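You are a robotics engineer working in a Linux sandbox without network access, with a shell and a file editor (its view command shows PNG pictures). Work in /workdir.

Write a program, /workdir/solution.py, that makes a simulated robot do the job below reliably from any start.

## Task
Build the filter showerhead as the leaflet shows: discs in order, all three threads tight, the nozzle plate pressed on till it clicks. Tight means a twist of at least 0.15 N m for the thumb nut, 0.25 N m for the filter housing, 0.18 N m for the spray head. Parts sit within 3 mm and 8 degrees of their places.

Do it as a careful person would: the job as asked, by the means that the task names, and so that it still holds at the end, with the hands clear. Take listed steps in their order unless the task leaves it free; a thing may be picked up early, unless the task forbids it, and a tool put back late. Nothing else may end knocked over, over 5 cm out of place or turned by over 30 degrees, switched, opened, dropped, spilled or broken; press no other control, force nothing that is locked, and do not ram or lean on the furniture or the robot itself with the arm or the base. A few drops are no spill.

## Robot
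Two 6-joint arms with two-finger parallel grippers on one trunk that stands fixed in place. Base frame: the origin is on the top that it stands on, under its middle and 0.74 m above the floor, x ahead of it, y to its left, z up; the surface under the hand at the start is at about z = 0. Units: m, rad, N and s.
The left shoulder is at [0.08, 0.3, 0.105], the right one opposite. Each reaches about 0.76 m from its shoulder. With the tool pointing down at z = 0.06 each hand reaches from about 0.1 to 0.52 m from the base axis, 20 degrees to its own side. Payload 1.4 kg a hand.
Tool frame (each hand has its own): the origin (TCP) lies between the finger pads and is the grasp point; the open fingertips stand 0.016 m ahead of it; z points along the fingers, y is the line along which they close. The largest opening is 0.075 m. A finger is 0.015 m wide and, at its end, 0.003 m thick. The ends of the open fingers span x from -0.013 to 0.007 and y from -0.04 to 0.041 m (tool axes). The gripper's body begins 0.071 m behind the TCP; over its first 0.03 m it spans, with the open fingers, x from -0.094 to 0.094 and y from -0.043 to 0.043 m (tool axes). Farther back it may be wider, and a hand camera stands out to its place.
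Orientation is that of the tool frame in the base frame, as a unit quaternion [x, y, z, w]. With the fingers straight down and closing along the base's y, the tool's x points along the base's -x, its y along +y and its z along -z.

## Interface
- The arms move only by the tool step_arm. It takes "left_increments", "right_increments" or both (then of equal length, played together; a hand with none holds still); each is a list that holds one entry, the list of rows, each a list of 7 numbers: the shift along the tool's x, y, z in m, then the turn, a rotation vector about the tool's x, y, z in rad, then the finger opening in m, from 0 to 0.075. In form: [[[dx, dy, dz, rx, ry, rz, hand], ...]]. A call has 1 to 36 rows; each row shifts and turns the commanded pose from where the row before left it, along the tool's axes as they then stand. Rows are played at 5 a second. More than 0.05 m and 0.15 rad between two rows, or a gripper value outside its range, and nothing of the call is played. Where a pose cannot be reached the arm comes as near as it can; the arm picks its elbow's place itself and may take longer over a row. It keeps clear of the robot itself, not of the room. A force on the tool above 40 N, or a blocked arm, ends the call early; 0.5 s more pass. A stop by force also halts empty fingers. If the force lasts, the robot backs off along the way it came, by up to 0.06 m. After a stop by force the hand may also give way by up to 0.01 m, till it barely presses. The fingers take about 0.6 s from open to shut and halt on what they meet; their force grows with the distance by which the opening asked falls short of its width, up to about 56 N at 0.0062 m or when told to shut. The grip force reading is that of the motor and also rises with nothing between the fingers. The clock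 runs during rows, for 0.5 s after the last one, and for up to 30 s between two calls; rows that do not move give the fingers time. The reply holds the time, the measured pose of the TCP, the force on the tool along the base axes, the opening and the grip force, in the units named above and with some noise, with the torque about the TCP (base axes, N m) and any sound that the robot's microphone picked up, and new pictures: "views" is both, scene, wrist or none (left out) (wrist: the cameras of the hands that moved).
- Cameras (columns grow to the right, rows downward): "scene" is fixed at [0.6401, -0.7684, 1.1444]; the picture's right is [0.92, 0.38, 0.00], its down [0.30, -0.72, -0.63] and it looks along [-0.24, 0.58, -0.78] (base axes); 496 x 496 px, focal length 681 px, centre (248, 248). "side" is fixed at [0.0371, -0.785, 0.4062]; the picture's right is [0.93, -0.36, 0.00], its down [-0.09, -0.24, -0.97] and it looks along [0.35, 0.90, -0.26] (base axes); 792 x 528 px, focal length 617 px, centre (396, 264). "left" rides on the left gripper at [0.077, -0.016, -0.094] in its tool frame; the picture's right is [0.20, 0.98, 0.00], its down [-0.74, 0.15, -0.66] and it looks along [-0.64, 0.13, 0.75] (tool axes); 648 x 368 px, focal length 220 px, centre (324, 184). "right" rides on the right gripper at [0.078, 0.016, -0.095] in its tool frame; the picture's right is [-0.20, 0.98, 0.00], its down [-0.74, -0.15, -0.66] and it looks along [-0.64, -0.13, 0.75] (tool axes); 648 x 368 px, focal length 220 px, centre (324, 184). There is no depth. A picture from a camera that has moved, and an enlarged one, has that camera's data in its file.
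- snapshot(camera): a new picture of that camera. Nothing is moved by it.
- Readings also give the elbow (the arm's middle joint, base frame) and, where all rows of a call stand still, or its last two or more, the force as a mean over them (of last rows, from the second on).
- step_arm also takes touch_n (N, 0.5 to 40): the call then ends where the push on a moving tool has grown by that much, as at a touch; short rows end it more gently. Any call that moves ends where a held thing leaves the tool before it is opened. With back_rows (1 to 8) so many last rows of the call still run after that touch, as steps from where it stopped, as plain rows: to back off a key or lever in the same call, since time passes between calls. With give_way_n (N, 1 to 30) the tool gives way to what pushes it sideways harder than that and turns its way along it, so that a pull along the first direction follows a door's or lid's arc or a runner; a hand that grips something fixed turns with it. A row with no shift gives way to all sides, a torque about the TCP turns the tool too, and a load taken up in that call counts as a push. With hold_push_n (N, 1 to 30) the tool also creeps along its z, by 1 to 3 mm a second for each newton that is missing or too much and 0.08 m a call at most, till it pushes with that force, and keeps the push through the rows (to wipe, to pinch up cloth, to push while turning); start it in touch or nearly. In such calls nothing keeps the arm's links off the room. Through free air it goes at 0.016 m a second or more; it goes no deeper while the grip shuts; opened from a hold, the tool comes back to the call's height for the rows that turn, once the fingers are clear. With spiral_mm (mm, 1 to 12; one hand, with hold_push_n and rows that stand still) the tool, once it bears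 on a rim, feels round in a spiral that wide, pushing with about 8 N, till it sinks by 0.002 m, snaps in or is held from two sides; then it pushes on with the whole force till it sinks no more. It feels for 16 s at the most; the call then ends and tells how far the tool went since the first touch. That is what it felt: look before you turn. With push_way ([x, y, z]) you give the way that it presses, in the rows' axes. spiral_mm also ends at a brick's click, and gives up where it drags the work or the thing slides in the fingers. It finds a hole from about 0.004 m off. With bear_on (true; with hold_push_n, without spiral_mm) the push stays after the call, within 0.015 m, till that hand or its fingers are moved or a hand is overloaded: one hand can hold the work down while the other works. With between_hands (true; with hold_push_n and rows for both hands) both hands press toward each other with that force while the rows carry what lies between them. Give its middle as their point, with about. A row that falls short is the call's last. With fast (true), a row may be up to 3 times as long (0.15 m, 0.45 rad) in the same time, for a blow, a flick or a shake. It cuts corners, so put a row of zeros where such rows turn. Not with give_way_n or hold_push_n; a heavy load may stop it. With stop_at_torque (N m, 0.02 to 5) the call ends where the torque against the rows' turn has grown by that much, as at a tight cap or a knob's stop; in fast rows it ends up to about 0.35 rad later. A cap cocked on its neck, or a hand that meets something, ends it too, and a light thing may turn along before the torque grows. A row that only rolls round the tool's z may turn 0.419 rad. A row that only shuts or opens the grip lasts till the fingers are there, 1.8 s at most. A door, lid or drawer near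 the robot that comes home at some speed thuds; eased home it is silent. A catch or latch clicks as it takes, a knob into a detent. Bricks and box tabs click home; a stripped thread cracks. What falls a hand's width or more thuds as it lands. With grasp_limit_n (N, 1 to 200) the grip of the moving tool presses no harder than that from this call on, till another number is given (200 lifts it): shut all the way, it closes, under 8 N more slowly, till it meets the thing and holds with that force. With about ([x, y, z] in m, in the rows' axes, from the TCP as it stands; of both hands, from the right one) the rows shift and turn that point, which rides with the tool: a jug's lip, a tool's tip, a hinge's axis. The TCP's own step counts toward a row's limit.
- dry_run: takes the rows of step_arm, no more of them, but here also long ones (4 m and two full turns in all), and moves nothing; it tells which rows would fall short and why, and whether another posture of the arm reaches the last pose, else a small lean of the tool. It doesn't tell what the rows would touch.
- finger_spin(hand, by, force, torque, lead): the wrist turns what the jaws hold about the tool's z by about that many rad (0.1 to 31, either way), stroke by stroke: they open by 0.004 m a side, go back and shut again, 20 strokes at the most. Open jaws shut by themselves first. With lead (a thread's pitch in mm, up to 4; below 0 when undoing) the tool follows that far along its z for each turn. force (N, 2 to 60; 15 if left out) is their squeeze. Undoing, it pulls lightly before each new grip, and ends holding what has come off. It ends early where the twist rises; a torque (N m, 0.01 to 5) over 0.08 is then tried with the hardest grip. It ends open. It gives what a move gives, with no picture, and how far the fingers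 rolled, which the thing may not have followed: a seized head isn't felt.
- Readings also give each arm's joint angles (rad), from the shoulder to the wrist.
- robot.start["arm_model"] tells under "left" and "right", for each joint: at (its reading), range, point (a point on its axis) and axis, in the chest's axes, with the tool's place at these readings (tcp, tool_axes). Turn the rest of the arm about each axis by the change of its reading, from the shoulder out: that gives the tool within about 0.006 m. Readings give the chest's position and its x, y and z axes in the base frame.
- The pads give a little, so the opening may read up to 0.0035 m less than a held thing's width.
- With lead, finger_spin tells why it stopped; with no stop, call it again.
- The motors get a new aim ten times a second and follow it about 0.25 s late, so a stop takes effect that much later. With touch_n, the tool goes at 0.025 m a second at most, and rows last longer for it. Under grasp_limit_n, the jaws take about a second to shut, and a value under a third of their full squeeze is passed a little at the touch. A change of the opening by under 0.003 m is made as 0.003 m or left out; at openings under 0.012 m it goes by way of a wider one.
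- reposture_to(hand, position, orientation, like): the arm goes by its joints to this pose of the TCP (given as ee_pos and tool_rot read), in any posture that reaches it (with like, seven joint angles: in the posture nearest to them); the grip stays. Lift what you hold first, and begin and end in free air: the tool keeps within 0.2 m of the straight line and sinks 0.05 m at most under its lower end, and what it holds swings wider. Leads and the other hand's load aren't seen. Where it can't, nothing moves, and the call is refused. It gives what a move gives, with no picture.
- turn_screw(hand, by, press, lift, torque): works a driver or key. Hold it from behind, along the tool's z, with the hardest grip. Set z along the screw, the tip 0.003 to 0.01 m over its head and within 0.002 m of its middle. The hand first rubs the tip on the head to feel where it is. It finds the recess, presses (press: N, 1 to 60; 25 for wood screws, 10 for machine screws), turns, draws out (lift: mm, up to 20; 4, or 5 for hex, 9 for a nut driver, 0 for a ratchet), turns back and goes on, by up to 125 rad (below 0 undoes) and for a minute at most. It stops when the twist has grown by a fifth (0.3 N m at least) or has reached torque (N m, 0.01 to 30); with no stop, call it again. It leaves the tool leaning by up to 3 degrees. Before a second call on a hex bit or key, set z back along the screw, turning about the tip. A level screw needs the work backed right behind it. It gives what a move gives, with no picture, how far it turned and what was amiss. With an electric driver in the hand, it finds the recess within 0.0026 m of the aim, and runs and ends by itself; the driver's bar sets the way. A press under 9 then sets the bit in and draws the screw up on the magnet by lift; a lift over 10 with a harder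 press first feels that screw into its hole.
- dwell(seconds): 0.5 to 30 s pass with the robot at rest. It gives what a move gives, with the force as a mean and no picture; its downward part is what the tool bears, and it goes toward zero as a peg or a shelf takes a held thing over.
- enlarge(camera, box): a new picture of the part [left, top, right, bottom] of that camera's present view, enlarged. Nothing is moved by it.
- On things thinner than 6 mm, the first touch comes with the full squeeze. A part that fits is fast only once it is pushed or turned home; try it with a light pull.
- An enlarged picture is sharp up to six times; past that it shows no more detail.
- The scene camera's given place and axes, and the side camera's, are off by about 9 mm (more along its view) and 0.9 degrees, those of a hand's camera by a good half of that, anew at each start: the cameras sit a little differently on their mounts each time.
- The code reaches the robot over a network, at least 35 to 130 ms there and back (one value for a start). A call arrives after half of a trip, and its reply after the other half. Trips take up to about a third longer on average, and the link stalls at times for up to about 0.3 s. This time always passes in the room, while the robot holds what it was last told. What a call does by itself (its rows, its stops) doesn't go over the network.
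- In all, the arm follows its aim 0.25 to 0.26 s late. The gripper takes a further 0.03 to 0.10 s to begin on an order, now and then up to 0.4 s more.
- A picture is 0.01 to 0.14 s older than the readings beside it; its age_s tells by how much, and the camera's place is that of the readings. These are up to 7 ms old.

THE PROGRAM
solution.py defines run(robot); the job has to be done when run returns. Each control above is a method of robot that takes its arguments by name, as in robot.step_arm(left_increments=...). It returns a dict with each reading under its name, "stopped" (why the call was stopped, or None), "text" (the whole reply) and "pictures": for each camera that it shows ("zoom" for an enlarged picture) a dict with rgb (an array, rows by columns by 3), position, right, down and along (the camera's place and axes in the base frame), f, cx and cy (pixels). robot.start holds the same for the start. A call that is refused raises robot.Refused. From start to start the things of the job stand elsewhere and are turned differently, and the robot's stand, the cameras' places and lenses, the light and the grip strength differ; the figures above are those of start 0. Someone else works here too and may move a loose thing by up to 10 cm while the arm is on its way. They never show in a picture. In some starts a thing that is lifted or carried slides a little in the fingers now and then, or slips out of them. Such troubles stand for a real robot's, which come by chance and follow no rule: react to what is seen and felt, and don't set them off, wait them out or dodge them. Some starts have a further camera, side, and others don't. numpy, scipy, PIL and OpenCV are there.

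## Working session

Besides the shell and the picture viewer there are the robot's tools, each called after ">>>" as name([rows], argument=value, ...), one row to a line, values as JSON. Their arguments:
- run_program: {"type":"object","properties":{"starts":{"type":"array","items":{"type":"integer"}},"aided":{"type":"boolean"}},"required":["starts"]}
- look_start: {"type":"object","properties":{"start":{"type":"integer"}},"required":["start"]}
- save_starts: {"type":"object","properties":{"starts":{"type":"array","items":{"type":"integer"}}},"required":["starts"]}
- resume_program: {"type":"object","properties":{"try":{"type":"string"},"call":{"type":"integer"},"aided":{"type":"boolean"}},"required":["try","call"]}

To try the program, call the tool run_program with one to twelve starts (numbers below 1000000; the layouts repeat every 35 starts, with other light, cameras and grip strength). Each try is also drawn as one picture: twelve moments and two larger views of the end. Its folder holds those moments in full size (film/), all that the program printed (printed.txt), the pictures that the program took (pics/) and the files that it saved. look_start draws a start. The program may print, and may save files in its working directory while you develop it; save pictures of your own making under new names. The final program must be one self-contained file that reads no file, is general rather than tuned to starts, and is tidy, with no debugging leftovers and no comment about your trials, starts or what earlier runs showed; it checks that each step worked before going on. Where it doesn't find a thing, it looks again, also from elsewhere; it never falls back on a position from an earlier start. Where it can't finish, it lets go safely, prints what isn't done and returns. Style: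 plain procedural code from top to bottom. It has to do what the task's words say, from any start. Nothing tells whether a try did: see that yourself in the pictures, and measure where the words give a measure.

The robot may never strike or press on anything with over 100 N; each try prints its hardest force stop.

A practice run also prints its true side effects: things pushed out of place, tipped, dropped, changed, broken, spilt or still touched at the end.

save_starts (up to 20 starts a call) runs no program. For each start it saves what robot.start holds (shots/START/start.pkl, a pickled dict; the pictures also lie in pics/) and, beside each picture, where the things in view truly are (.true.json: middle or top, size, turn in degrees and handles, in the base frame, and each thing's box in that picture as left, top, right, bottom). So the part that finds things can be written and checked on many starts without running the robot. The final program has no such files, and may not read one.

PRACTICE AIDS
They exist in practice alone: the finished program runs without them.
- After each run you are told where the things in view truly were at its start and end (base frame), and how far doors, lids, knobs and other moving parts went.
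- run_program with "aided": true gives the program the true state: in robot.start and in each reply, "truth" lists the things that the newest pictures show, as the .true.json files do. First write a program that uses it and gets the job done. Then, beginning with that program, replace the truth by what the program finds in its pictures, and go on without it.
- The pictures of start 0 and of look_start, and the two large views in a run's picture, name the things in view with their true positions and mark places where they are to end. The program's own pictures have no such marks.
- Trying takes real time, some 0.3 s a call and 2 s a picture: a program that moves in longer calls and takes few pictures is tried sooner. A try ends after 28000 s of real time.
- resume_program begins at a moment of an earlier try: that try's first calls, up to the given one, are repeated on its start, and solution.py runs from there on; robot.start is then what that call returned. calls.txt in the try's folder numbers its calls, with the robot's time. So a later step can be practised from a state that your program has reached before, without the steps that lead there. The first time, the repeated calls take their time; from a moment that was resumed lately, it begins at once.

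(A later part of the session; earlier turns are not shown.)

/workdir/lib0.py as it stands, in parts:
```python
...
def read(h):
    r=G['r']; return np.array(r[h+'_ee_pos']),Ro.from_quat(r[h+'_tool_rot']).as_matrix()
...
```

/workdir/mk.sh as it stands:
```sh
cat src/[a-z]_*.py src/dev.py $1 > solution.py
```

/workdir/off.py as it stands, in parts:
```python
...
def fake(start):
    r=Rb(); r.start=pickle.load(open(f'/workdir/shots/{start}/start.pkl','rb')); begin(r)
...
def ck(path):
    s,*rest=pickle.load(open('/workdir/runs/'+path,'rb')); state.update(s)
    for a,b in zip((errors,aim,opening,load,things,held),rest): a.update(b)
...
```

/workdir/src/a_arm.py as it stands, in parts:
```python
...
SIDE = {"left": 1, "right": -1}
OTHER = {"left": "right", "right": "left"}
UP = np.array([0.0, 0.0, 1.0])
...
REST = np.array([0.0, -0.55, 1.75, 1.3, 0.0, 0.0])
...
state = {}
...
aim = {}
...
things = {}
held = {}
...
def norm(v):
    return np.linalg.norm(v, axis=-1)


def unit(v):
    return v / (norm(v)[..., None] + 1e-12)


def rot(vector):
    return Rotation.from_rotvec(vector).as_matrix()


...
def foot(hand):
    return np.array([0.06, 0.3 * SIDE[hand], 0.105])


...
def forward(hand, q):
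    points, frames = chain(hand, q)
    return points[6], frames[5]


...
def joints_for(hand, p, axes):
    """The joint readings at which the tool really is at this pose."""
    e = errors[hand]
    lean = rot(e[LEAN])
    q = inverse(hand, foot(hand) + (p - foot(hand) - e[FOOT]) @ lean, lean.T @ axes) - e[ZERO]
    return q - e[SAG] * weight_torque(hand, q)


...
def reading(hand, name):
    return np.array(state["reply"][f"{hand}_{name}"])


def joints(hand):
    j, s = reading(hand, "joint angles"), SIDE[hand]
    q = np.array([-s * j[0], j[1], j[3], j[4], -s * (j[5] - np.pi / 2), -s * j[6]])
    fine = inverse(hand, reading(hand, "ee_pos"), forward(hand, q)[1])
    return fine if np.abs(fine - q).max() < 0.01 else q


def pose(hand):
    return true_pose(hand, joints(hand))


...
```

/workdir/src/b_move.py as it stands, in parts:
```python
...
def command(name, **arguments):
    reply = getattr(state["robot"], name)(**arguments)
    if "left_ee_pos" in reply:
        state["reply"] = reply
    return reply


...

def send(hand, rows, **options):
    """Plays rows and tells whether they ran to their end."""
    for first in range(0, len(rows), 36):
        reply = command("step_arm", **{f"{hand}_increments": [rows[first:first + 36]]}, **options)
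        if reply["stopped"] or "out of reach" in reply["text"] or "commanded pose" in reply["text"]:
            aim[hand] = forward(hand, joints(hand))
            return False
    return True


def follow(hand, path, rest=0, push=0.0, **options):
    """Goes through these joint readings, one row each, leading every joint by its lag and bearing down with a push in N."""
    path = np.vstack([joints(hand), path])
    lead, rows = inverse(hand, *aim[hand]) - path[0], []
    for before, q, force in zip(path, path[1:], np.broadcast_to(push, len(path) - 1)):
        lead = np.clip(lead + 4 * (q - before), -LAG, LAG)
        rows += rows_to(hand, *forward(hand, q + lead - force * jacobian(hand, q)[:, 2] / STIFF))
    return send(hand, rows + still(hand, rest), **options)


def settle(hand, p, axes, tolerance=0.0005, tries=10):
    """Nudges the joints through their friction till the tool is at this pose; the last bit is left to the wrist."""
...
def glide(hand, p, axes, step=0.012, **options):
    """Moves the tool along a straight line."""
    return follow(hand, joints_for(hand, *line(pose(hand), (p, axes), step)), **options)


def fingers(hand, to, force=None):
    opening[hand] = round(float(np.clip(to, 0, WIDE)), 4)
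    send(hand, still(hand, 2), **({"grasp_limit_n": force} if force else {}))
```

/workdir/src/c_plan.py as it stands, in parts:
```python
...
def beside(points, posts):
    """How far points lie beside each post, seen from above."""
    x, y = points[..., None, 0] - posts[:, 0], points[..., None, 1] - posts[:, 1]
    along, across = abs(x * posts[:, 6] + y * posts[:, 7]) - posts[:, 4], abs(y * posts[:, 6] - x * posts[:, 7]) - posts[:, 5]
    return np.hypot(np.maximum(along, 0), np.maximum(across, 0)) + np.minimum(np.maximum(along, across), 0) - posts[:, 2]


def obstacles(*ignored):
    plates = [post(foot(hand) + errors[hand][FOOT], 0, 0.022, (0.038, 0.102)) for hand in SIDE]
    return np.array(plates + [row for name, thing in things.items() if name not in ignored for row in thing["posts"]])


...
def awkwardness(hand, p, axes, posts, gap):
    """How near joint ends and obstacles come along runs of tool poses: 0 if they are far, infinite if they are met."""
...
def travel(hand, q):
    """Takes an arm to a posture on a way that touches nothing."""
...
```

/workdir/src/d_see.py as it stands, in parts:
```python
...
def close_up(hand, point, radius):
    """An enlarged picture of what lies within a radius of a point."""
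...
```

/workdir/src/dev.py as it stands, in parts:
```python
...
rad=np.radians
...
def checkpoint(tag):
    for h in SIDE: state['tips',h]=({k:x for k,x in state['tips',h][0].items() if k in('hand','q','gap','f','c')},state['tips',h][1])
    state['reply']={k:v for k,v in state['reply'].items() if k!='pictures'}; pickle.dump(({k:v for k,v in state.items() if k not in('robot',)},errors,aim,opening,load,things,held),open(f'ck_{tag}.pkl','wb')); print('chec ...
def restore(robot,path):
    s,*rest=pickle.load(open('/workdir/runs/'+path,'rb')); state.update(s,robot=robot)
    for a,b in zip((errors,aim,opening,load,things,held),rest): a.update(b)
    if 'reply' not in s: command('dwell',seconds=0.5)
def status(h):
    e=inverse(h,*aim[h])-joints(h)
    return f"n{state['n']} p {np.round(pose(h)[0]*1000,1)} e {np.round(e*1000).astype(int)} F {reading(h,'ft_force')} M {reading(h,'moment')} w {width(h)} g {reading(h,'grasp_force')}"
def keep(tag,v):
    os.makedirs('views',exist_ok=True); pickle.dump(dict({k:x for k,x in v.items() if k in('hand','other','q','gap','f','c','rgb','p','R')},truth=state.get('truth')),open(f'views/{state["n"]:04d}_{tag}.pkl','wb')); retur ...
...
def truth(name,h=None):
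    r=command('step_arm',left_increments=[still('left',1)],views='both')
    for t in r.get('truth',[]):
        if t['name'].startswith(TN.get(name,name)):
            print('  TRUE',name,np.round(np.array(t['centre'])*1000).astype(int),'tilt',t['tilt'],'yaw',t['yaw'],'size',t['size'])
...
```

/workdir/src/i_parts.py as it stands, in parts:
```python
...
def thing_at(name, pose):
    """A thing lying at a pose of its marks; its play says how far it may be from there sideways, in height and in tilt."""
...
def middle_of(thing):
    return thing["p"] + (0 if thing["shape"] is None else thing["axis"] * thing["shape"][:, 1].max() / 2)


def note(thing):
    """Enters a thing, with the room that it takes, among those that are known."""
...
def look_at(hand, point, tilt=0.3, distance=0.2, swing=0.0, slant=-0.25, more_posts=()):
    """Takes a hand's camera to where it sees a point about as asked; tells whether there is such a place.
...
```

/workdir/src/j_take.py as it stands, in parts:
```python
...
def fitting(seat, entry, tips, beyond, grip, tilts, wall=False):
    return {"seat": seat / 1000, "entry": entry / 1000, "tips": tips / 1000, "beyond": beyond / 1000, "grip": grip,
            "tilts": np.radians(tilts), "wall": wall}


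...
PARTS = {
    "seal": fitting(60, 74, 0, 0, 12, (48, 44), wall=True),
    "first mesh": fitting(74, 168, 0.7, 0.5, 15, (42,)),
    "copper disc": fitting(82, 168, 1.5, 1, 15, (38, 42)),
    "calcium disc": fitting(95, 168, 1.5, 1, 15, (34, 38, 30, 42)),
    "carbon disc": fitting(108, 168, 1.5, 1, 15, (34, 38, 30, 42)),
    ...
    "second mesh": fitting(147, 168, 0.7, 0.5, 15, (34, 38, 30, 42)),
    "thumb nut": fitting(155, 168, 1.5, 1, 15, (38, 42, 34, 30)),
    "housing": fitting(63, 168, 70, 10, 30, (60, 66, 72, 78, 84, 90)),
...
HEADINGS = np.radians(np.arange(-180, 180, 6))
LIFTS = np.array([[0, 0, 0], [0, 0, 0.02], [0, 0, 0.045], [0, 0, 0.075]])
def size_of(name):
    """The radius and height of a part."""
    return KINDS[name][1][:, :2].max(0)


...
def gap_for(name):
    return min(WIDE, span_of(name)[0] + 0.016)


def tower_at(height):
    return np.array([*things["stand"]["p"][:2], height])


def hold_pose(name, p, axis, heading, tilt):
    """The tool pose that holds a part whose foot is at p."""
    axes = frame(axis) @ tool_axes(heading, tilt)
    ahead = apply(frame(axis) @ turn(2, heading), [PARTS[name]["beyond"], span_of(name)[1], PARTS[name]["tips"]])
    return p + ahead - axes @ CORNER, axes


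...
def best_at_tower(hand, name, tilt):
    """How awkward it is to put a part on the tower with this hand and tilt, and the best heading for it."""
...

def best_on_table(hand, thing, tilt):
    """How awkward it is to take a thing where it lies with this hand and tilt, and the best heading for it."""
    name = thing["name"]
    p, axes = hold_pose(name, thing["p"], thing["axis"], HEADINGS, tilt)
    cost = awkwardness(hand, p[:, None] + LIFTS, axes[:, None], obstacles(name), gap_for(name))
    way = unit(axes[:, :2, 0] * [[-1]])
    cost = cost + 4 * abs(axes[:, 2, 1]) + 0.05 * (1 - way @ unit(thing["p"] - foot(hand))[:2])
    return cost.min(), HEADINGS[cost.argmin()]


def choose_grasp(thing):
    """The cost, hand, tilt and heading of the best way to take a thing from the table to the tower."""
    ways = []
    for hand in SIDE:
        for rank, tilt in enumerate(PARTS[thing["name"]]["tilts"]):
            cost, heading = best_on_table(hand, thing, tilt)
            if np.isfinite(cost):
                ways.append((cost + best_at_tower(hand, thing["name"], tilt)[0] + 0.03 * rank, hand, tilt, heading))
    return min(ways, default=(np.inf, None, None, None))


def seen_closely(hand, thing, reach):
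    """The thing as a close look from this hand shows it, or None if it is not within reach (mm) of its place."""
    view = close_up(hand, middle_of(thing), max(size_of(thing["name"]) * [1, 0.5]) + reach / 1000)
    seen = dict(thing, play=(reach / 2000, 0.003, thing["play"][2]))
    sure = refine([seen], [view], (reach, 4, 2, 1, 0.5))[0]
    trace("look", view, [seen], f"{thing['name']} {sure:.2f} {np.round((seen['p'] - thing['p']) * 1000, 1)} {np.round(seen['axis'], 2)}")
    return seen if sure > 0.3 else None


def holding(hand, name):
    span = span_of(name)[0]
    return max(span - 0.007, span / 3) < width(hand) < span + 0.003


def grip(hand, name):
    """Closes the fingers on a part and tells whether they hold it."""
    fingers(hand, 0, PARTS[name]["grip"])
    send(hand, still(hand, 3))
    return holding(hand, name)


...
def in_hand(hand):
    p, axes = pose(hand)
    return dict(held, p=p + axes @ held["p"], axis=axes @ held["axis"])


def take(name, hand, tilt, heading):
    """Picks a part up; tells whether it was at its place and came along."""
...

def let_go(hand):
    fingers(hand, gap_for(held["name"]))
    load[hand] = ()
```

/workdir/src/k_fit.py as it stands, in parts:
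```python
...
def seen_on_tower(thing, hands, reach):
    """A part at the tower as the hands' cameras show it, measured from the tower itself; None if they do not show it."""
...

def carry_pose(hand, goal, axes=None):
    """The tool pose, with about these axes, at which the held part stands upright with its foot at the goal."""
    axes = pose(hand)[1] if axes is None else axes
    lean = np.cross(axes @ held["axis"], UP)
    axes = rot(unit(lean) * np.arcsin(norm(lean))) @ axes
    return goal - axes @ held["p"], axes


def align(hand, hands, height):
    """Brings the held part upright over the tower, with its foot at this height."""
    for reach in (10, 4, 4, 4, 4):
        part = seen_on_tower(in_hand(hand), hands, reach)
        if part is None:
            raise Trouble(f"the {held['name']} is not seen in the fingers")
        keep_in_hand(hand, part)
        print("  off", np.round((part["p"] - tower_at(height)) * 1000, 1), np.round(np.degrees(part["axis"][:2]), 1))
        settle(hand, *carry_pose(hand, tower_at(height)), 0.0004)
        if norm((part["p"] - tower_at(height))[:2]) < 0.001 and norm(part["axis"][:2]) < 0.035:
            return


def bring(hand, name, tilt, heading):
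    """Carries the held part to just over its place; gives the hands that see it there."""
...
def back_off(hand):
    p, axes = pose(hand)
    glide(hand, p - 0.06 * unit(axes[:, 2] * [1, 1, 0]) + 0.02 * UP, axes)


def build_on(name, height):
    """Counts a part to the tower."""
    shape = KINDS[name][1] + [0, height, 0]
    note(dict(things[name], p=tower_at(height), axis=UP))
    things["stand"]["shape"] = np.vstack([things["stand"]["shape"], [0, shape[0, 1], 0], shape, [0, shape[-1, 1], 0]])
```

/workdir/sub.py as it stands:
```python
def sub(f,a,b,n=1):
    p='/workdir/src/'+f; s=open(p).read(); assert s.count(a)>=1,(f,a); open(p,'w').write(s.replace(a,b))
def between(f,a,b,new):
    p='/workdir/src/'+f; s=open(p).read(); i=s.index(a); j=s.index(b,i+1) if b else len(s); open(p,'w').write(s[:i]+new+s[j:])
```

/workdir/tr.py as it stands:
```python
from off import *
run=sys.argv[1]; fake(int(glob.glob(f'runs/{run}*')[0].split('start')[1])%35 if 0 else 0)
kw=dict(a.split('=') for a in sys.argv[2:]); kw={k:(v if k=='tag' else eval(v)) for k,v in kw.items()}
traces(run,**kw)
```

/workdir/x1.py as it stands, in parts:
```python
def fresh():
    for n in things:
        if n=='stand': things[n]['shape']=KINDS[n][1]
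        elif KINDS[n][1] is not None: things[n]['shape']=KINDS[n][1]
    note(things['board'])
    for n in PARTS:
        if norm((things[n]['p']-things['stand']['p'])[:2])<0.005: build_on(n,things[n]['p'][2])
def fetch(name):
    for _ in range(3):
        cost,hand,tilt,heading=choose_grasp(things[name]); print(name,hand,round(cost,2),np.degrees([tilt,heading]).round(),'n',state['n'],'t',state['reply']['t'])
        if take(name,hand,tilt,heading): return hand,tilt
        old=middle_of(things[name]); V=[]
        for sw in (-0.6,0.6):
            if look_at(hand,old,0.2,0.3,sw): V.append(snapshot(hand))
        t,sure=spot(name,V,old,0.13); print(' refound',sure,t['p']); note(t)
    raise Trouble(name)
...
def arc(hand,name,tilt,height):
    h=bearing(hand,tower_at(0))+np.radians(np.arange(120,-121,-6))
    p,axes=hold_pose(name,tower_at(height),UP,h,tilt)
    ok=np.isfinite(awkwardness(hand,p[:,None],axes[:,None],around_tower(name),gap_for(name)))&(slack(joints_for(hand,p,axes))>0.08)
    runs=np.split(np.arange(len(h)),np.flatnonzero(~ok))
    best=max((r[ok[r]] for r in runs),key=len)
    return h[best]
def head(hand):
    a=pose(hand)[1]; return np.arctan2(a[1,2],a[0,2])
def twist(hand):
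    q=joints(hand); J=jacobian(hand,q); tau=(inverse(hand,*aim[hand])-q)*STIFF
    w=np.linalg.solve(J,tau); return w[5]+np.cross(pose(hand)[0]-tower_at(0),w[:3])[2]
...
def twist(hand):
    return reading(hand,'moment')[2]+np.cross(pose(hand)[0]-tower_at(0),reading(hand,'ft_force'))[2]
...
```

```bash
cd /workdir
cat > t.py <<'EOF'
from sub import *
between('b_move.py','def send(','def follow(','''def rebase(hand):
    """Makes the commanded pose the measured one, so that it is known again."""
    aim[hand] = forward(hand, joints(hand))
    try:
        command("reposture_to", hand=hand, position=reading(hand, "ee_pos").tolist(),
                orientation=reading(hand, "tool_rot").tolist(), like=reading(hand, "joint angles").tolist())
    except state["robot"].Refused:
        pass


def send(hand, rows, **options):
    """Plays rows and tells whether they ran to their end."""
    for first in range(0, len(rows), 36):
        reply = command("step_arm", **{f"{hand}_increments": [rows[first:first + 36]]}, **options)
        if reply["stopped"] or "out of reach" in reply["text"] or "commanded pose" in reply["text"]:
            for each in SIDE:
                rebase(each)
            return False
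    return True


''')
sub('c_plan.py','''            return
        aim[hand] = forward(hand, joints(hand))
''','''            return
        rebase(hand)
''')
between('j_take.py','def best_on_table(','def seen_closely(','''def best_on_table(hand, thing, tilt):
    """How awkward it is to take a thing where it lies with this hand and tilt, and the best heading for it."""
    name = thing["name"]
    p, axes = hold_pose(name, thing["p"], thing["axis"], HEADINGS, tilt)
    roll = abs(axes[:, 2, 1])
    level = roll < 0.4
    cost = awkwardness(hand, p[level, None] + LIFTS, axes[level, None], obstacles(name), gap_for(name)) + 4 * roll[level]
    cost += 0.05 * (1 + unit(axes[level, :2, 0]) @ unit(thing["p"] - foot(hand))[:2])
    return cost.min(), HEADINGS[level][cost.argmin()]


def choose_grasp(thing, uses):
    """The cost, hand, tilt and heading of the best way to take a thing, among uses given as cost, hand and tilt."""
    best = np.inf, None, None, None
    for use, hand, tilt in sorted(uses):
        if use < best[0]:
            cost, heading = best_on_table(hand, thing, tilt)
            best = (use + cost, hand, tilt, heading) if use + cost < best[0] else best
    return best


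def uses_at_tower(name):
    return [(best_at_tower(hand, name, tilt)[0] + 0.03 * rank, hand, tilt) for hand in SIDE for rank, tilt in enumerate(PARTS[name]["tilts"])]


def free_places(name):
    """A part as it would lie at various free places of the table."""
    places = np.stack(np.meshgrid(np.arange(0.2, 0.56, 0.02), np.arange(-0.36, 0.37, 0.02)), -1).reshape(-1, 2)
    room, laid = beside(places, obstacles(name)).min(1) - max(size_of(name) * [1, 0.5]), []
    while room.max() > 0.015 and len(laid) < 120:
        place = places[room.argmax()]
        room[norm(places - place) < 0.07] = 0
        for yaw in np.radians(np.arange(-90, 91, 30)) if name == "housing" else (0,):
            thing = thing_at(name, np.array([*place, 0, 0, 0, yaw]))
            laid.append(thing if name == "housing" else dict(thing, p=thing["p"] * [1, 1, 0]))
    return laid


def choose_shift(thing, uses):
    """The cost, hand, tilt and heading of the best way to move a thing to an easier place, and the thing as it will lie there."""
    tilts = np.radians(np.arange(-20, 41, 10) + 90 * (thing["name"] == "housing"))
    picks = sorted((*best_on_table(hand, thing, tilt), hand, tilt) for hand in SIDE for tilt in tilts)[:4]
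    best = np.inf, None, None, None, None
    for laid in free_places(thing["name"]):
        cost, hand, tilt, _ = choose_grasp(laid, [(cost, hand, tilt) for cost, _, hand, tilt in picks])
        if cost < best[0]:
            cost += choose_grasp(laid, [use for use in uses if use[0] + cost < best[0]])[0]
        if cost < best[0]:
            best = cost, hand, tilt, best_on_table(hand, thing, tilt)[1], laid
    return best


''')
sub('j_take.py','''def let_go(hand):''','''def carry_pose(hand, goal, axes=None, axis=UP):
    """The tool pose, with about these axes, at which the held part has its foot at the goal and this axis."""
    axes = pose(hand)[1] if axes is None else axes
    lean = np.cross(axes @ held["axis"], axis)
    axes = rot(unit(lean) * np.arcsin(norm(lean))) @ axes
    return goal - axes @ held["p"], axes


def lay_down(hand, laid, tilt):
    """Puts the held part on the table, to lie as given."""
    axes = hold_pose(laid["name"], laid["p"], laid["axis"], best_on_table(hand, laid, tilt)[1], tilt)[1]
    p, axes = carry_pose(hand, laid["p"], axes, laid["axis"])
    travel(hand, joints_for(hand, p + LIFTS[-1], axes))
    glide(hand, p + 0.008 * UP, axes)
    settle(hand, p + 0.006 * UP, axes, 0.001, 3)
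    glide(hand, p - 0.002 * UP, axes, 0.002, rest=1)
    let_go(hand)
    note(laid)
    glide(hand, p + LIFTS[-1], axes)


def let_go(hand):''')
between('k_fit.py','def carry_pose(','def align(','')
sub('j_take.py','"thumb nut": fitting(155, 168, 1.5, 1, 15,','"thumb nut": fitting(155, 168, 3.5, 1.5, 30,')
s=open('x1.py').read()
s=s.replace('''        cost,hand,tilt,heading=choose_grasp(things[name]); print(''','''        uses=uses_at_tower(name); cost,hand,tilt,heading=choose_grasp(things[name],uses)
        if cost>0.6:
            t=time.process_time(); c,h,tl,hd,laid=choose_shift(things[name],uses); print('shift',cost,c,h,np.degrees([tl,hd]),middle_of(laid),laid['axis'],time.process_time()-t)
            if take(name,h,tl,hd): lay_down(h,laid,tl); truth(name); travel(h,REST)
            continue
        print(''')
open('x1.py','w').write(s)
EOF
python t.py
cat > t.py <<'EOF'
from off import *
exec(open('x1.py').read())
fake(0); ck('033_start0/ck_nut_tight.pkl'); fresh()
name='housing'; uses=uses_at_tower(name); print([(round(c,2),h,round(np.degrees(t))) for c,h,t in uses]); print(choose_grasp(things[name],uses))
t=time.time(); r=choose_shift(things[name],uses); print(r[:4],middle_of(r[4]),r[4]['axis'],time.time()-t); print(choose_grasp(r[4],uses))
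for h in SIDE:
  for name,z in (('housing',0.065),('spray head',0.185)):
    print(h,name,[(t,(lambda a:round(np.degrees(a[0]-a[-1])) if len(a) else 0)(arc(h,name,rad(t),z))) for t in (30,40,50,60,66,72,80,90)])
EOF
python t.py
```

```text
[(np.float64(0.01), 'left', 60), (np.float64(0.04), 'left', 66), (np.float64(0.07), 'left', 72), (np.float64(0.12), 'left', 78), (np.float64(0.17), 'left', 84), (np.float64(0.2), 'left', 90), (np.float64(0.0), 'right', 60), (np.float64(0.03), 'right', 66), (np.float64(0.06), 'right', 72), (np.float64(0.09), 'right', 78), (np.float64(0.12), 'right', 84), (np.float64(0.15), 'right', 90)]
(inf, None, None, None)
(np.float64(0.1946335501615326), 'right', np.float64(2.2689280275926285), np.float64(0.0)) [0.2   0.12  0.029] [0.5   0.866 0.   ] 0.4622843265533447
(np.float64(0.1179296086022533), 'left', np.float64(1.1519173063162575), np.float64(0.0))
left housing [(30, 48), (40, 108), (50, 126), (60, 132), (66, 138), (72, 138), (80, 66), (90, 48)]
left spray head [(30, 0), (40, 12), (50, 84), (60, 108), (66, 114), (72, 120), (80, 126), (90, 120)]
right housing [(30, 156), (40, 156), (50, 156), (60, 150), (66, 144), (72, 144), (80, 84), (90, 66)]
right spray head [(30, 72), (40, 108), (50, 120), (60, 132), (66, 132), (72, 132), (80, 132), (90, 108)]
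```

```bash
cd /workdir; cat > e18.py <<'EOF'
def run(robot):
    restore(robot,'033_start0/ck_nut_tight.pkl'); fresh(); rebase('left')
    name='housing'
    hand,tilt=fetch(name); truth(name)
    hands=bring(hand,name,tilt,best_at_tower(hand,name,tilt)[1])
    state['job']=hand,tilt,hands
    checkpoint('housing_over')
    for z in (0.16,0.145,0.12,0.09,0.078,0.072,0.066):
        glide(hand,*carry_pose(hand,tower_at(z)),0.003,rest=2); print('  down',z,status(hand),np.round((in_hand(hand)['p']-tower_at(0))*1000,1))
    seen_on_tower(in_hand(hand),hands,4); truth(name); truth('seal')
    for F in (3,6,10):
        follow(hand,joints(hand)[None].repeat(3,0),2,push=F); print('  push',F,status(hand),np.round((in_hand(hand)['p']-tower_at(0))*1000,1))
    seen_on_tower(in_hand(hand),hands,4); truth(name); truth('seal')
    travel(OTHER[hand],REST)
    checkpoint('housing_on')
EOF
sh mk.sh "x1.py e18.py"
```

```text
(no output)
```

>>> resume_program(try="033_start0", call=529, aided=true)

```text
start 0: the program ran to its end; ended at 1075 s after 83 calls; force stops 0; side effects: filter housing is still touched; picture: runs/034_start0/film.png
truly, at the start (base frame, m): housing seal middle [0.332, -0.222, 0.019], turned -85.0 degrees; mesh screen middle [0.548, -0.107, 0.004], turned 136.0 degrees; copper filter disc middle [0.422, 0.104, 0.007], turned -140.0 degrees; calcium filter disc middle [0.309, 0.22, 0.007], turned 124.0 degrees; carbon filter disc middle [0.504, 0.269, 0.007], turned 155.0 degrees; clay filter disc middle [0.542, 0.103, 0.007], turned 165.0 degrees; zeolite filter disc middle [0.411, 0.199, 0.007], turned 30.0 degrees; mesh screen middle [0.247, 0.054, 0.004], turned -2.0 degrees; flow limiter middle [0.33, -0.131, 0.01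], turned 85.0 degrees; rubber washer middle [0.34, -0.28, 0.02], turned -90.0 degrees; thumb nut middle [0.33, 0.102, 0.007], turned -65.0 degrees; filter housing middle [0.605, -0.172, 0.029], turned 79.0 degrees; spray head middle [0.299, -0.025, 0.031], turned 76.0 degrees; nozzle plate middle [0.427, -0.155, 0.007], turned -76.0 degrees; leaflet middle [0.715, 0.176, 0.133], turned -90.0 degrees
truly, at the end (base frame, m): housing seal middle [0.411, -0.051, 0.068], turned -108.0 degrees; mesh screen middle [0.41, -0.049, 0.078], turned 148.0 degrees; copper filter disc middle [0.41, -0.049, 0.088], turned -134.0 degrees; calcium filter disc middle [0.41, -0.049, 0.101], turned 74.0 degrees; carbon filter disc middle [0.41, -0.05, 0.114], turned 107.0 degrees; clay filter disc middle [0.411, -0.05, 0.127], turned 129.0 degrees; zeolite filter disc middle [0.409, -0.05, 0.14], turned 155.0 degrees; mesh screen middle [0.41, -0.05, 0.151], turned -118.0 degrees; flow limiter middle [0.33, -0.131, 0.01], turned 85.0 degrees; rubber washer middle [0.34, -0.28, 0.02], turned -90.0 degrees; thumb nut middle [0.41, -0.05, 0.161], turned -97.0 degrees; filter housing middle [0.41, -0.05, 0.136], turned 143.0 degrees; spray head middle [0.299, -0.025, 0.031], turned 76.0 degrees; nozzle plate middle [0.427, -0.155, 0.007], turned -76.0 degrees; leaflet middle [0.715, 0.176, 0.133], turned -90.0 degrees
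ht 0.42 0.64 [-1.4 -0.2 -0.2] [ -2.2  -2.5 176.7] [-0.1  0.7]
  off [-1.5 -2.1  2.6] [-0.2  0.7]
  tower left 0.27 0.62 [1.8 1.5 0. ] [ -2.3   1.6 173.6] [-0.7  0.3]
  tower right 0.41 0.59 [-1.6  0.7 -0.1] [ -0.6   2.1 172. ] [-0.6 -1.2]
  off [-1.9  1.3 -2.2] [ 0.3 -0.6]
  tower left 0.28 0.62 [2.1 0.8 0.1] [ -1.2   0.5 175. ] [-0.9  1.1]
  tower right 0.40 0.54 [-1.6  0.7 -0.1] [ -0.5  -0.1 174.3] [-1.4 -1. ]
  off [-0.5 -0.1 -0.4] [0.1 0. ]
checkpoint housing_over call 593 t 1048.6
  down 0.16 n594 p [408.4 -47.9 237.4] e [ -3 -11   8 -20  -7   5] F [ 1.  -0.9 -0.2] M [0.01 0.03 0.03] w 0.0566 g 29.1 [ -2.7   1.4 155.8]
  down 0.145 n595 p [409.1 -47.3 224.4] e [  2 -10  13 -24  -3   5] F [ 0.5 -1.5 -0.1] M [-0.05  0.02  0.01] w 0.0566 g 28.4 [ -1.7   2.1 142.7]
  down 0.12 n596 p [408.9 -47.9 198.7] e [  2   8   8 -16  -1  -5] F [ 0.  -1.3  0.1] M [-0.03 -0.01  0.04] w 0.0566 g 29.4 [ -1.9   1.2 117.1]
  down 0.09 n597 p [409.1 -47.2 167. ] e [  3   7   2 -10   1  -3] F [-0.8 -0.2  0. ] M [0.03 0.04 0.01] w 0.0566 g 28.3 [-1.8  1.8 85.3]
  down 0.078 n598 p [408.3 -47.9 158. ] e [ -2  11  10 -21  -7   1] F [-1.6  0.8  1.8] M [0.08 0.1  0.  ] w 0.0566 g 28.5 [-2.6  1.2 76.3]
  down 0.072 n599 p [409.5 -47.2 155.9] e [  4  15  17 -27   1   6] F [-1.1  1.9  1.5] M [ 0.03  0.14 -0.01] w 0.0566 g 28.7 [-0.9  1.7 74.3]
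  down 0.066 n600 p [409.2 -49.2 155.4] e [ -1  22  18 -18  -6  -2] F [-0.9  0.9  2.7] M [ 0.06  0.09 -0.02] w 0.0566 g 28.1 [-0.2 -1.3 73.7]
  tower left 0.43 0.58 [ 1.1 -0.3 -0.2] [-0.5  1.  73.9] [-0.7  0.9]
  tower right 0.36 0.60 [-1.2  1.2  0. ] [-0.9  0.9 74. ] [-0.2 -0.7]
  TRUE housing [411 -49 139] tilt 1 yaw 143.0 size [0.058, 0.058, 0.131]
  TRUE seal [411 -51  69] tilt 2 yaw -108.0 size [0.059, 0.059, 0.005]
  push 3 n605 p [408.6 -49.3 154.7] e [  0  27  22  54 -11   0] F [0.1 0.  2.5] M [-0.09 -0.05 -0.03] w 0.0566 g 28.8 [-0.9 -1.5 73. ]
  push 6 n606 p [408.2 -48.7 152.1] e [  1  42  43 120 -10  -6] F [-1.4  0.5  5.6] M [ 0.01 -0.17  0.07] w 0.0566 g 28.5 [-1.3  0.  70.5]
  push 10 n607 p [408.9 -47.4 150. ] e [ -1  66  63 200 -15  -9] F [-1.9  1.4 12.2] M [ 0.03  0.08 -0.03] w 0.0566 g 28.4 [-0.8  1.9 68.3]
  tower left 0.04 0.56 [ 0.9  2.4 -0.5] [-0.4  1.1 68.4] [-0.8  0.2]
  tower right 0.34 0.63 [-1.2  1.2 -0. ] [ 1.2  0.7 70.1] [ 0.5 -0.1]
  TRUE housing [410 -50 136] tilt 0 yaw 143.0 size [0.058, 0.058, 0.131]
  TRUE seal [411 -51  68] tilt 0 yaw -108.0 size [0.059, 0.059, 0.005]
checkpoint housing_on call 612 t 1075.0
```

```bash
cd /workdir; cat runs/034_start0/printed.txt | cut -c1-200; python tr.py 034 cols=3 scale=0.7
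```

```text
shift inf 0.1946335501615326 right [130.   0.] [0.2   0.12  0.029] [0.5   0.866 0.   ] 0.40833317199999997
  look housing 0.44 [ 0.2 -1.5  0.9] [0.67 0.74 0.01]
  look housing 0.30 [0.5 1.4 0.3] [0.66 0.76 0.03]
  grip n540 p [ 601.8 -173.6   36.4] e [  5 -18  12 -10  -3  -3] F [ 0.  -0.3  0.3] M [ 0.03 -0.03  0.  ] w 0.0575 g 28.2
  TRUE housing [207 120  29] tilt 90 yaw -30.0 size [0.058, 0.058, 0.131]
housing left 0.12 [66.  0.] n 550 t 986.0
  look housing 0.58 [3.7 1.3 1.2] [0.51 0.86 0.01]
  look housing 0.57 [ 0.8 -0.9  0.9] [0.51 0.86 0.01]
  grip n560 p [214.4 134.9  32.4] e [ -2   4   5   2 -10   0] F [-0.5 -0.4  0.3] M [-0.01  0.01 -0.02] w 0.0566 g 28.7
  TRUE housing [207 120 103] tilt 90 yaw -31.0 size [0.058, 0.058, 0.131]
  tower left 0.22 0.59 [-1.3  3.  -0.2] [  0.7  -4.  178.5] [-1.1  1.5]
  tower right 0.42 0.64 [-1.4 -0.2 -0.2] [ -2.2  -2.5 176.7] [-0.1  0.7]
  off [-1.5 -2.1  2.6] [-0.2  0.7]
  tower left 0.27 0.62 [1.8 1.5 0. ] [ -2.3   1.6 173.6] [-0.7  0.3]
  tower right 0.41 0.59 [-1.6  0.7 -0.1] [ -0.6   2.1 172. ] [-0.6 -1.2]
  off [-1.9  1.3 -2.2] [ 0.3 -0.6]
  tower left 0.28 0.62 [2.1 0.8 0.1] [ -1.2   0.5 175. ] [-0.9  1.1]
  tower right 0.40 0.54 [-1.6  0.7 -0.1] [ -0.5  -0.1 174.3] [-1.4 -1. ]
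  off [-0.5 -0.1 -0.4] [0.1 0. ]
checkpoint housing_over call 593 t 1048.6
  down 0.16 n594 p [408.4 -47.9 237.4] e [ -3 -11   8 -20  -7   5] F [ 1.  -0.9 -0.2] M [0.01 0.03 0.03] w 0.0566 g 29.1 [ -2.7   1.4 155.8]
  down 0.145 n595 p [409.1 -47.3 224.4] e [  2 -10  13 -24  -3   5] F [ 0.5 -1.5 -0.1] M [-0.05  0.02  0.01] w 0.0566 g 28.4 [ -1.7   2.1 142.7]
  down 0.12 n596 p [408.9 -47.9 198.7] e [  2   8   8 -16  -1  -5] F [ 0.  -1.3  0.1] M [-0.03 -0.01  0.04] w 0.0566 g 29.4 [ -1.9   1.2 117.1]
  down 0.09 n597 p [409.1 -47.2 167. ] e [  3   7   2 -10   1  -3] F [-0.8 -0.2  0. ] M [0.03 0.04 0.01] w 0.0566 g 28.3 [-1.8  1.8 85.3]
  down 0.078 n598 p [408.3 -47.9 158. ] e [ -2  11  10 -21  -7   1] F [-1.6  0.8  1.8] M [0.08 0.1  0.  ] w 0.0566 g 28.5 [-2.6  1.2 76.3]
  down 0.072 n599 p [409.5 -47.2 155.9] e [  4  15  17 -27   1   6] F [-1.1  1.9  1.5] M [ 0.03  0.14 -0.01] w 0.0566 g 28.7 [-0.9  1.7 74.3]
  down 0.066 n600 p [409.2 -49.2 155.4] e [ -1  22  18 -18  -6  -2] F [-0.9  0.9  2.7] M [ 0.06  0.09 -0.02] w 0.0566 g 28.1 [-0.2 -1.3 73.7]
  tower left 0.43 0.58 [ 1.1 -0.3 -0.2] [-0.5  1.  73.9] [-0.7  0.9]
  tower right 0.36 0.60 [-1.2  1.2  0. ] [-0.9  0.9 74. ] [-0.2 -0.7]
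  TRUE housing [411 -49 139] tilt 1 yaw 143.0 size [0.058, 0.058, 0.131]
  TRUE seal [411 -51  69] tilt 2 yaw -108.0 size [0.059, 0.059, 0.005]
  push 3 n605 p [408.6 -49.3 154.7] e [  0  27  22  54 -11   0] F [0.1 0.  2.5] M [-0.09 -0.05 -0.03] w 0.0566 g 28.8 [-0.9 -1.5 73. ]
  push 6 n606 p [408.2 -48.7 152.1] e [  1  42  43 120 -10  -6] F [-1.4  0.5  5.6] M [ 0.01 -0.17  0.07] w 0.0566 g 28.5 [-1.3  0.  70.5]
  push 10 n607 p [408.9 -47.4 150. ] e [ -1  66  63 200 -15  -9] F [-1.9  1.4 12.2] M [ 0.03  0.08 -0.03] w 0.0566 g 28.4 [-0.8  1.9 68.3]
  tower left 0.04 0.56 [ 0.9  2.4 -0.5] [-0.4  1.1 68.4] [-0.8  0.2]
  tower right 0.34 0.63 [-1.2  1.2 -0. ] [ 1.2  0.7 70.1] [ 0.5 -0.1]
  TRUE housing [410 -50 136] tilt 0 yaw 143.0 size [0.058, 0.058, 0.131]
  TRUE seal [411 -51  68] tilt 0 yaw -108.0 size [0.059, 0.059, 0.005]
checkpoint housing_on call 612 t 1075.0
14
```

View /workdir/m.png

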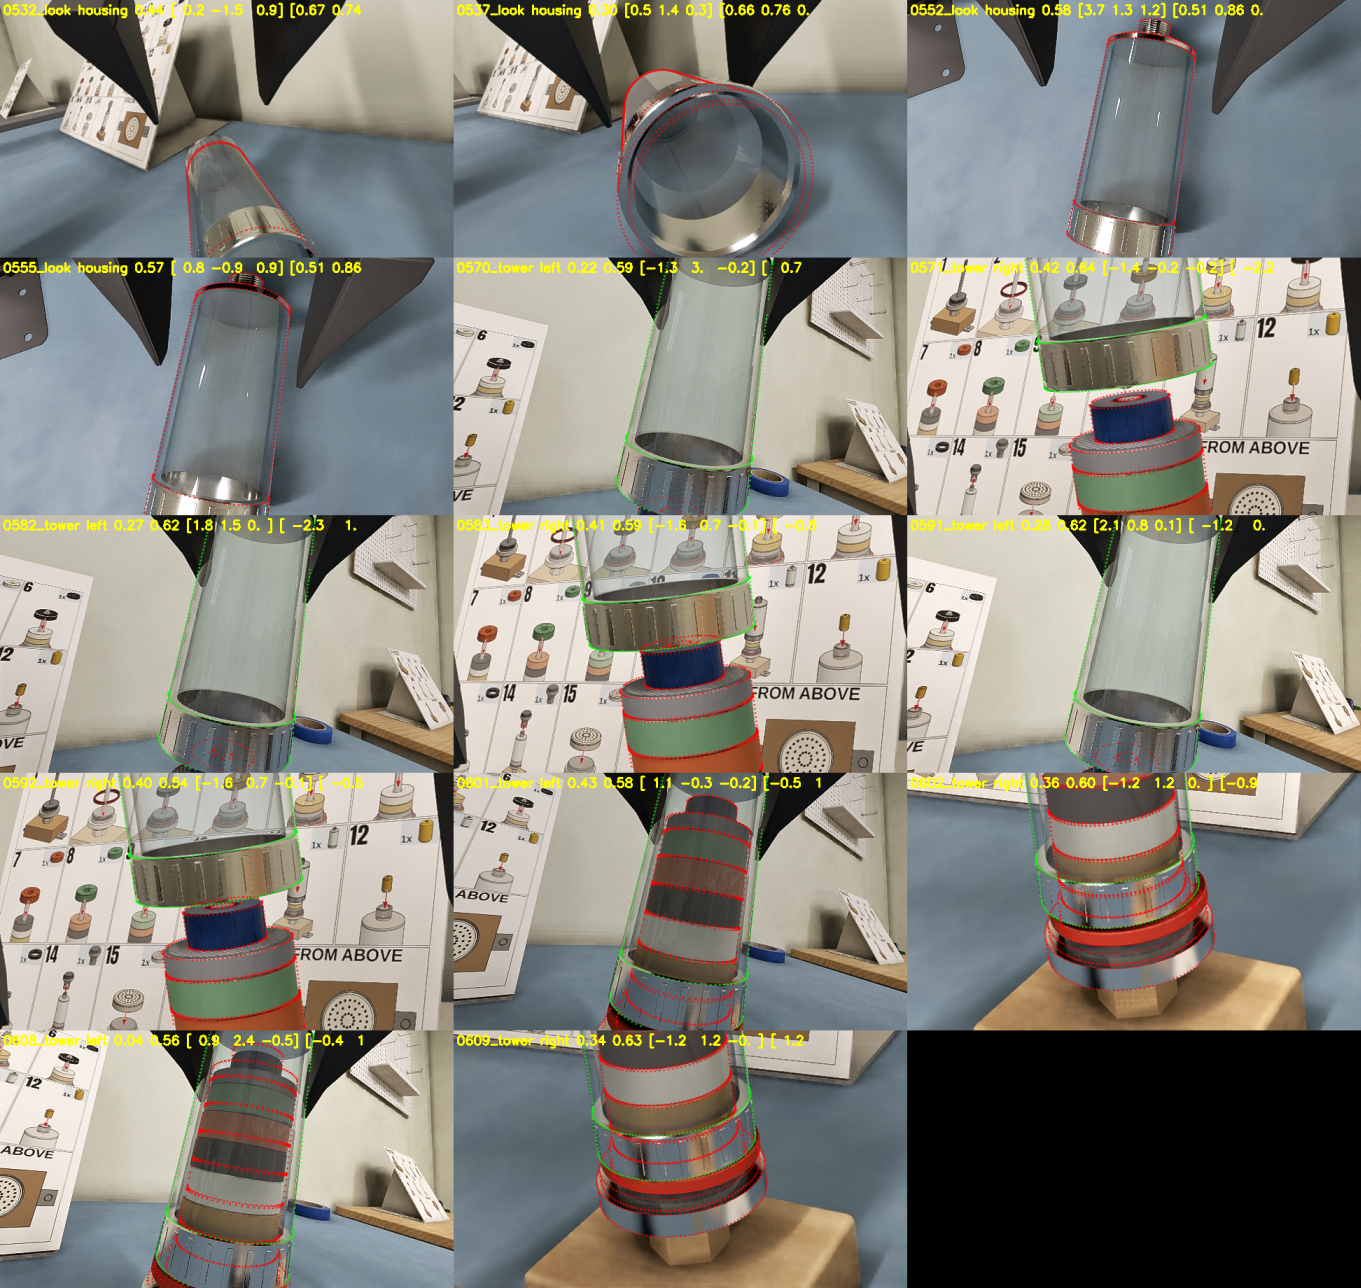

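```bash
cd /workdir
cat >> x1.py <<'EOF'
def strokes(hand,name,tilt,z,pitch,limit,goal,n=14,push=2):
    H=arc(hand,name,tilt,z); print('arc',np.degrees(H[[0,-1]])); hs=H[H<head(hand)]
    for k in range(n):
        ok=follow(hand,joints_for(hand,*hold_pose(name,tower_at(z),UP,hs,tilt)),push=push,stop_at_torque=limit)
        print('  turn',np.degrees(head(hand)).round(),round(twist(hand),3),status(hand),np.round(in_hand(hand)['p'][2]*1000,1),yaw(name))
        z-=pitch*(hs[0]-head(hand))/2/np.pi
        if not ok:
            h0=head(hand)
            for d in range(1,40):
                follow(hand,joints_for(hand,*hold_pose(name,tower_at(z),UP,np.array([h0-rad(1.5*d)]),tilt)),rest=2)
                print('  ',d,np.degrees(h0-head(hand)).round(1),round(twist(hand),2),status(hand)[26:],yaw(name) if d%3==0 else '')
                if twist(hand)>goal: break
            rebase(hand); return
        follow(hand,joints(hand)[None]); fingers(hand,gap_for(name))
        follow(hand,joints_for(hand,*hold_pose(name,tower_at(z),UP,H[::-1],tilt)))
        settle(hand,*hold_pose(name,tower_at(z),UP,H[0],tilt),0.001,3)
        grip(hand,name); hs=H[1:]
EOF
cat > e19.py <<'EOF'
def run(robot):
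    restore(robot,'034_start0/ck_housing_on.pkl'); fresh()
    name='housing'; hand,tilt,hands=state['job']
    strokes(hand,name,tilt,0.0705,0.002,0.3,0.8)
    let_go(hand); back_off(hand); truth(name); truth('seal')
    build_on(name,0.064); travel(hand,REST); checkpoint('housing')
    for h in SIDE:
        for tilt in (0.5,0.9):
            if look_at(h,tower_at(0.195),tilt,0.14,0,-0.1): keep('nipple',close_up(h,tower_at(0.19),0.025))
        travel(h,REST)
EOF
sh mk.sh "x1.py e19.py"
```

```text
(no output)
```

>>> resume_program(try="034_start0", call=612, aided=true)

```text
start 0: the program ran to its end; ended at 1258 s after 91 calls; force stops 0; side effects: none; picture: runs/035_start0/film.png
truly, at the start (base frame, m): housing seal middle [0.332, -0.222, 0.019], turned -85.0 degrees; mesh screen middle [0.548, -0.107, 0.004], turned 136.0 degrees; copper filter disc middle [0.422, 0.104, 0.007], turned -140.0 degrees; calcium filter disc middle [0.309, 0.22, 0.007], turned 124.0 degrees; carbon filter disc middle [0.504, 0.269, 0.007], turned 155.0 degrees; clay filter disc middle [0.542, 0.103, 0.007], turned 165.0 degrees; zeolite filter disc middle [0.411, 0.199, 0.007], turned 30.0 degrees; mesh screen middle [0.247, 0.054, 0.004], turned -2.0 degrees; flow limiter middle [0.33, -0.131, 0.01], turned 85.0 degrees; rubber washer middle [0.34, -0.28, 0.02], turned -90.0 degrees; thumb nut middle [0.33, 0.102, 0.007], turned -65.0 degrees; filter housing middle [0.605, -0.172, 0.029], turned 79.0 degrees; spray head middle [0.299, -0.025, 0.031], turned 76.0 degrees; nozzle plate middle [0.427, -0.155, 0.007], turned -76.0 degrees; leaflet middle [0.715, 0.176, 0.133], turned -90.0 degrees
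truly, at the end (base frame, m): housing seal middle [0.411, -0.051, 0.063], turned -113.0 degrees; mesh screen middle [0.41, -0.049, 0.078], turned 148.0 degrees; copper filter disc middle [0.41, -0.049, 0.088], turned -134.0 degrees; calcium filter disc middle [0.41, -0.049, 0.101], turned 74.0 degrees; carbon filter disc middle [0.41, -0.05, 0.114], turned 107.0 degrees; clay filter disc middle [0.411, -0.05, 0.127], turned 129.0 degrees; zeolite filter disc middle [0.409, -0.05, 0.14], turned 155.0 degrees; mesh screen middle [0.41, -0.05, 0.151], turned -118.0 degrees; flow limiter middle [0.33, -0.131, 0.01], turned 85.0 degrees; rubber washer middle [0.34, -0.28, 0.02], turned -90.0 degrees; thumb nut middle [0.41, -0.05, 0.161], turned -97.0 degrees; filter housing middle [0.41, -0.05, 0.131], turned 141.0 degrees; spray head middle [0.299, -0.025, 0.031], turned 76.0 degrees; nozzle plate middle [0.427, -0.155, 0.007], turned -76.0 degrees
arc [  26.8577 -111.1423]
  turn -111.0 0.075 n613 p [410.2 -48.5 152.1] e [  5  14   5  12 -15   8] F [-2.4  0.8 -0.6] M [-0.15  0.03  0.07] w 0.0566 g 28.6 70.4 [(81.0, 0.136)]
  turn -111.0 0.12 n622 p [409.8 -48.7 152.1] e [  6  23  -9  30 -12  29] F [-1.9 -1.3  1.2] M [-0.04  0.19  0.12] w 0.0567 g 27.5 70.4 [(-56.0, 0.135)]
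  turn -111.0 0.078 n629 p [409.9 -48.3 151. ] e [  5  20  -5  25 -13  28] F [-1.7 -2.6  1. ] M [0.18 0.25 0.08] w 0.057 g 26.6 69.4 [(166.0, 0.135)]
  turn -111.0 0.119 n636 p [409.9 -48.3 150.6] e [  5  27 -17  40 -13  38] F [-1.1 -1.4  1.5] M [0.02 0.26 0.12] w 0.0573 g 27.4 69.0 [(29.0, 0.134)]
  turn -111.0 0.077 n645 p [409.9 -48.8 148. ] e [ 7 18 -4 24 -8 20] F [-1.1 -2.5  0.5] M [0.06 0.29 0.08] w 0.0574 g 27.0 66.4 [(-108.0, 0.133)]
  turn -111.0 0.076 n653 p [410.2 -47.6 146.6] e [ 5 16 -2 16 -5 12] F [-2.6  0.1  0.4] M [0.03 0.13 0.07] w 0.0575 g 28.4 65.0 [(114.0, 0.132)]
  turn -111.0 0.049 n663 p [410.1 -48.7 143.5] e [ 8 12 -1 18  1 11] F [-2.3 -2.1 -1.2] M [-0.03  0.11  0.05] w 0.0573 g 27.2 61.9 [(-24.0, 0.132)]
  turn -111.0 -0.034 n672 p [410.1 -48.  145.1] e [  5  25 -20  40  -5  31] F [ 1.2 -0.8  0.4] M [ 0.13  0.18 -0.03] w 0.057 g 27.4 63.5 [(-162.0, 0.131)]
STOP 680 stopped in row 11 (left hand): the torque grew by the amount asked; the commanded pose is now the measured one
  turn -29.0 0.14 n682 p [408.  -49.5 148. ] e [-1  0  0  0 -4 -3] F [-1.1  0.8  1.8] M [0.   0.02 0.14] w 0.0566 g 26.9 66.3 [(141.0, 0.131)]
   1 -0.0 0.55  e [ 10 -14 -10  24  38  20] F [ 4.3 -5.2 -3.8] M [ 0.27 -0.16  0.56] w 0.0566 g 26.9 
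   2 0.5 0.76  e [ 15 -17  14  18  58  33] F [-1.  -2.7  0.7] M [ 0.16 -0.2   0.76] w 0.0566 g 27.3 
   3 1.9 0.96  e [ 14 -19  16  18  58  37] F [ 1.1 -6.8  0.7] M [ 0.27 -0.19  0.97] w 0.0567 g 27.6 [(141.0, 0.131)]
  TRUE housing [410 -50 131] tilt 0 yaw 141.0 size [0.058, 0.058, 0.131]
  TRUE seal [411 -51  63] tilt 0 yaw -113.0 size [0.059, 0.059, 0.005]
checkpoint housing call 693 t 1239.3
```

```bash
cd /workdir; cat runs/035_start0/printed.txt | cut -c1-200; python tr.py 035 cols=2 scale=1
```

```text
arc [  26.8577 -111.1423]
  turn -111.0 0.075 n613 p [410.2 -48.5 152.1] e [  5  14   5  12 -15   8] F [-2.4  0.8 -0.6] M [-0.15  0.03  0.07] w 0.0566 g 28.6 70.4 [(81.0, 0.136)]
  turn -111.0 0.12 n622 p [409.8 -48.7 152.1] e [  6  23  -9  30 -12  29] F [-1.9 -1.3  1.2] M [-0.04  0.19  0.12] w 0.0567 g 27.5 70.4 [(-56.0, 0.135)]
  turn -111.0 0.078 n629 p [409.9 -48.3 151. ] e [  5  20  -5  25 -13  28] F [-1.7 -2.6  1. ] M [0.18 0.25 0.08] w 0.057 g 26.6 69.4 [(166.0, 0.135)]
  turn -111.0 0.119 n636 p [409.9 -48.3 150.6] e [  5  27 -17  40 -13  38] F [-1.1 -1.4  1.5] M [0.02 0.26 0.12] w 0.0573 g 27.4 69.0 [(29.0, 0.134)]
  turn -111.0 0.077 n645 p [409.9 -48.8 148. ] e [ 7 18 -4 24 -8 20] F [-1.1 -2.5  0.5] M [0.06 0.29 0.08] w 0.0574 g 27.0 66.4 [(-108.0, 0.133)]
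  turn -111.0 0.076 n653 p [410.2 -47.6 146.6] e [ 5 16 -2 16 -5 12] F [-2.6  0.1  0.4] M [0.03 0.13 0.07] w 0.0575 g 28.4 65.0 [(114.0, 0.132)]
  turn -111.0 0.049 n663 p [410.1 -48.7 143.5] e [ 8 12 -1 18  1 11] F [-2.3 -2.1 -1.2] M [-0.03  0.11  0.05] w 0.0573 g 27.2 61.9 [(-24.0, 0.132)]
  turn -111.0 -0.034 n672 p [410.1 -48.  145.1] e [  5  25 -20  40  -5  31] F [ 1.2 -0.8  0.4] M [ 0.13  0.18 -0.03] w 0.057 g 27.4 63.5 [(-162.0, 0.131)]
STOP 680 stopped in row 11 (left hand): the torque grew by the amount asked; the commanded pose is now the measured one
  turn -29.0 0.14 n682 p [408.  -49.5 148. ] e [-1  0  0  0 -4 -3] F [-1.1  0.8  1.8] M [0.   0.02 0.14] w 0.0566 g 26.9 66.3 [(141.0, 0.131)]
   1 -0.0 0.55  e [ 10 -14 -10  24  38  20] F [ 4.3 -5.2 -3.8] M [ 0.27 -0.16  0.56] w 0.0566 g 26.9 
   2 0.5 0.76  e [ 15 -17  14  18  58  33] F [-1.  -2.7  0.7] M [ 0.16 -0.2   0.76] w 0.0566 g 27.3 
   3 1.9 0.96  e [ 14 -19  16  18  58  37] F [ 1.1 -6.8  0.7] M [ 0.27 -0.19  0.97] w 0.0567 g 27.6 [(141.0, 0.131)]
  TRUE housing [410 -50 131] tilt 0 yaw 141.0 size [0.058, 0.058, 0.131]
  TRUE seal [411 -51  63] tilt 0 yaw -113.0 size [0.059, 0.059, 0.005]
checkpoint housing call 693 t 1239.3
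4
```

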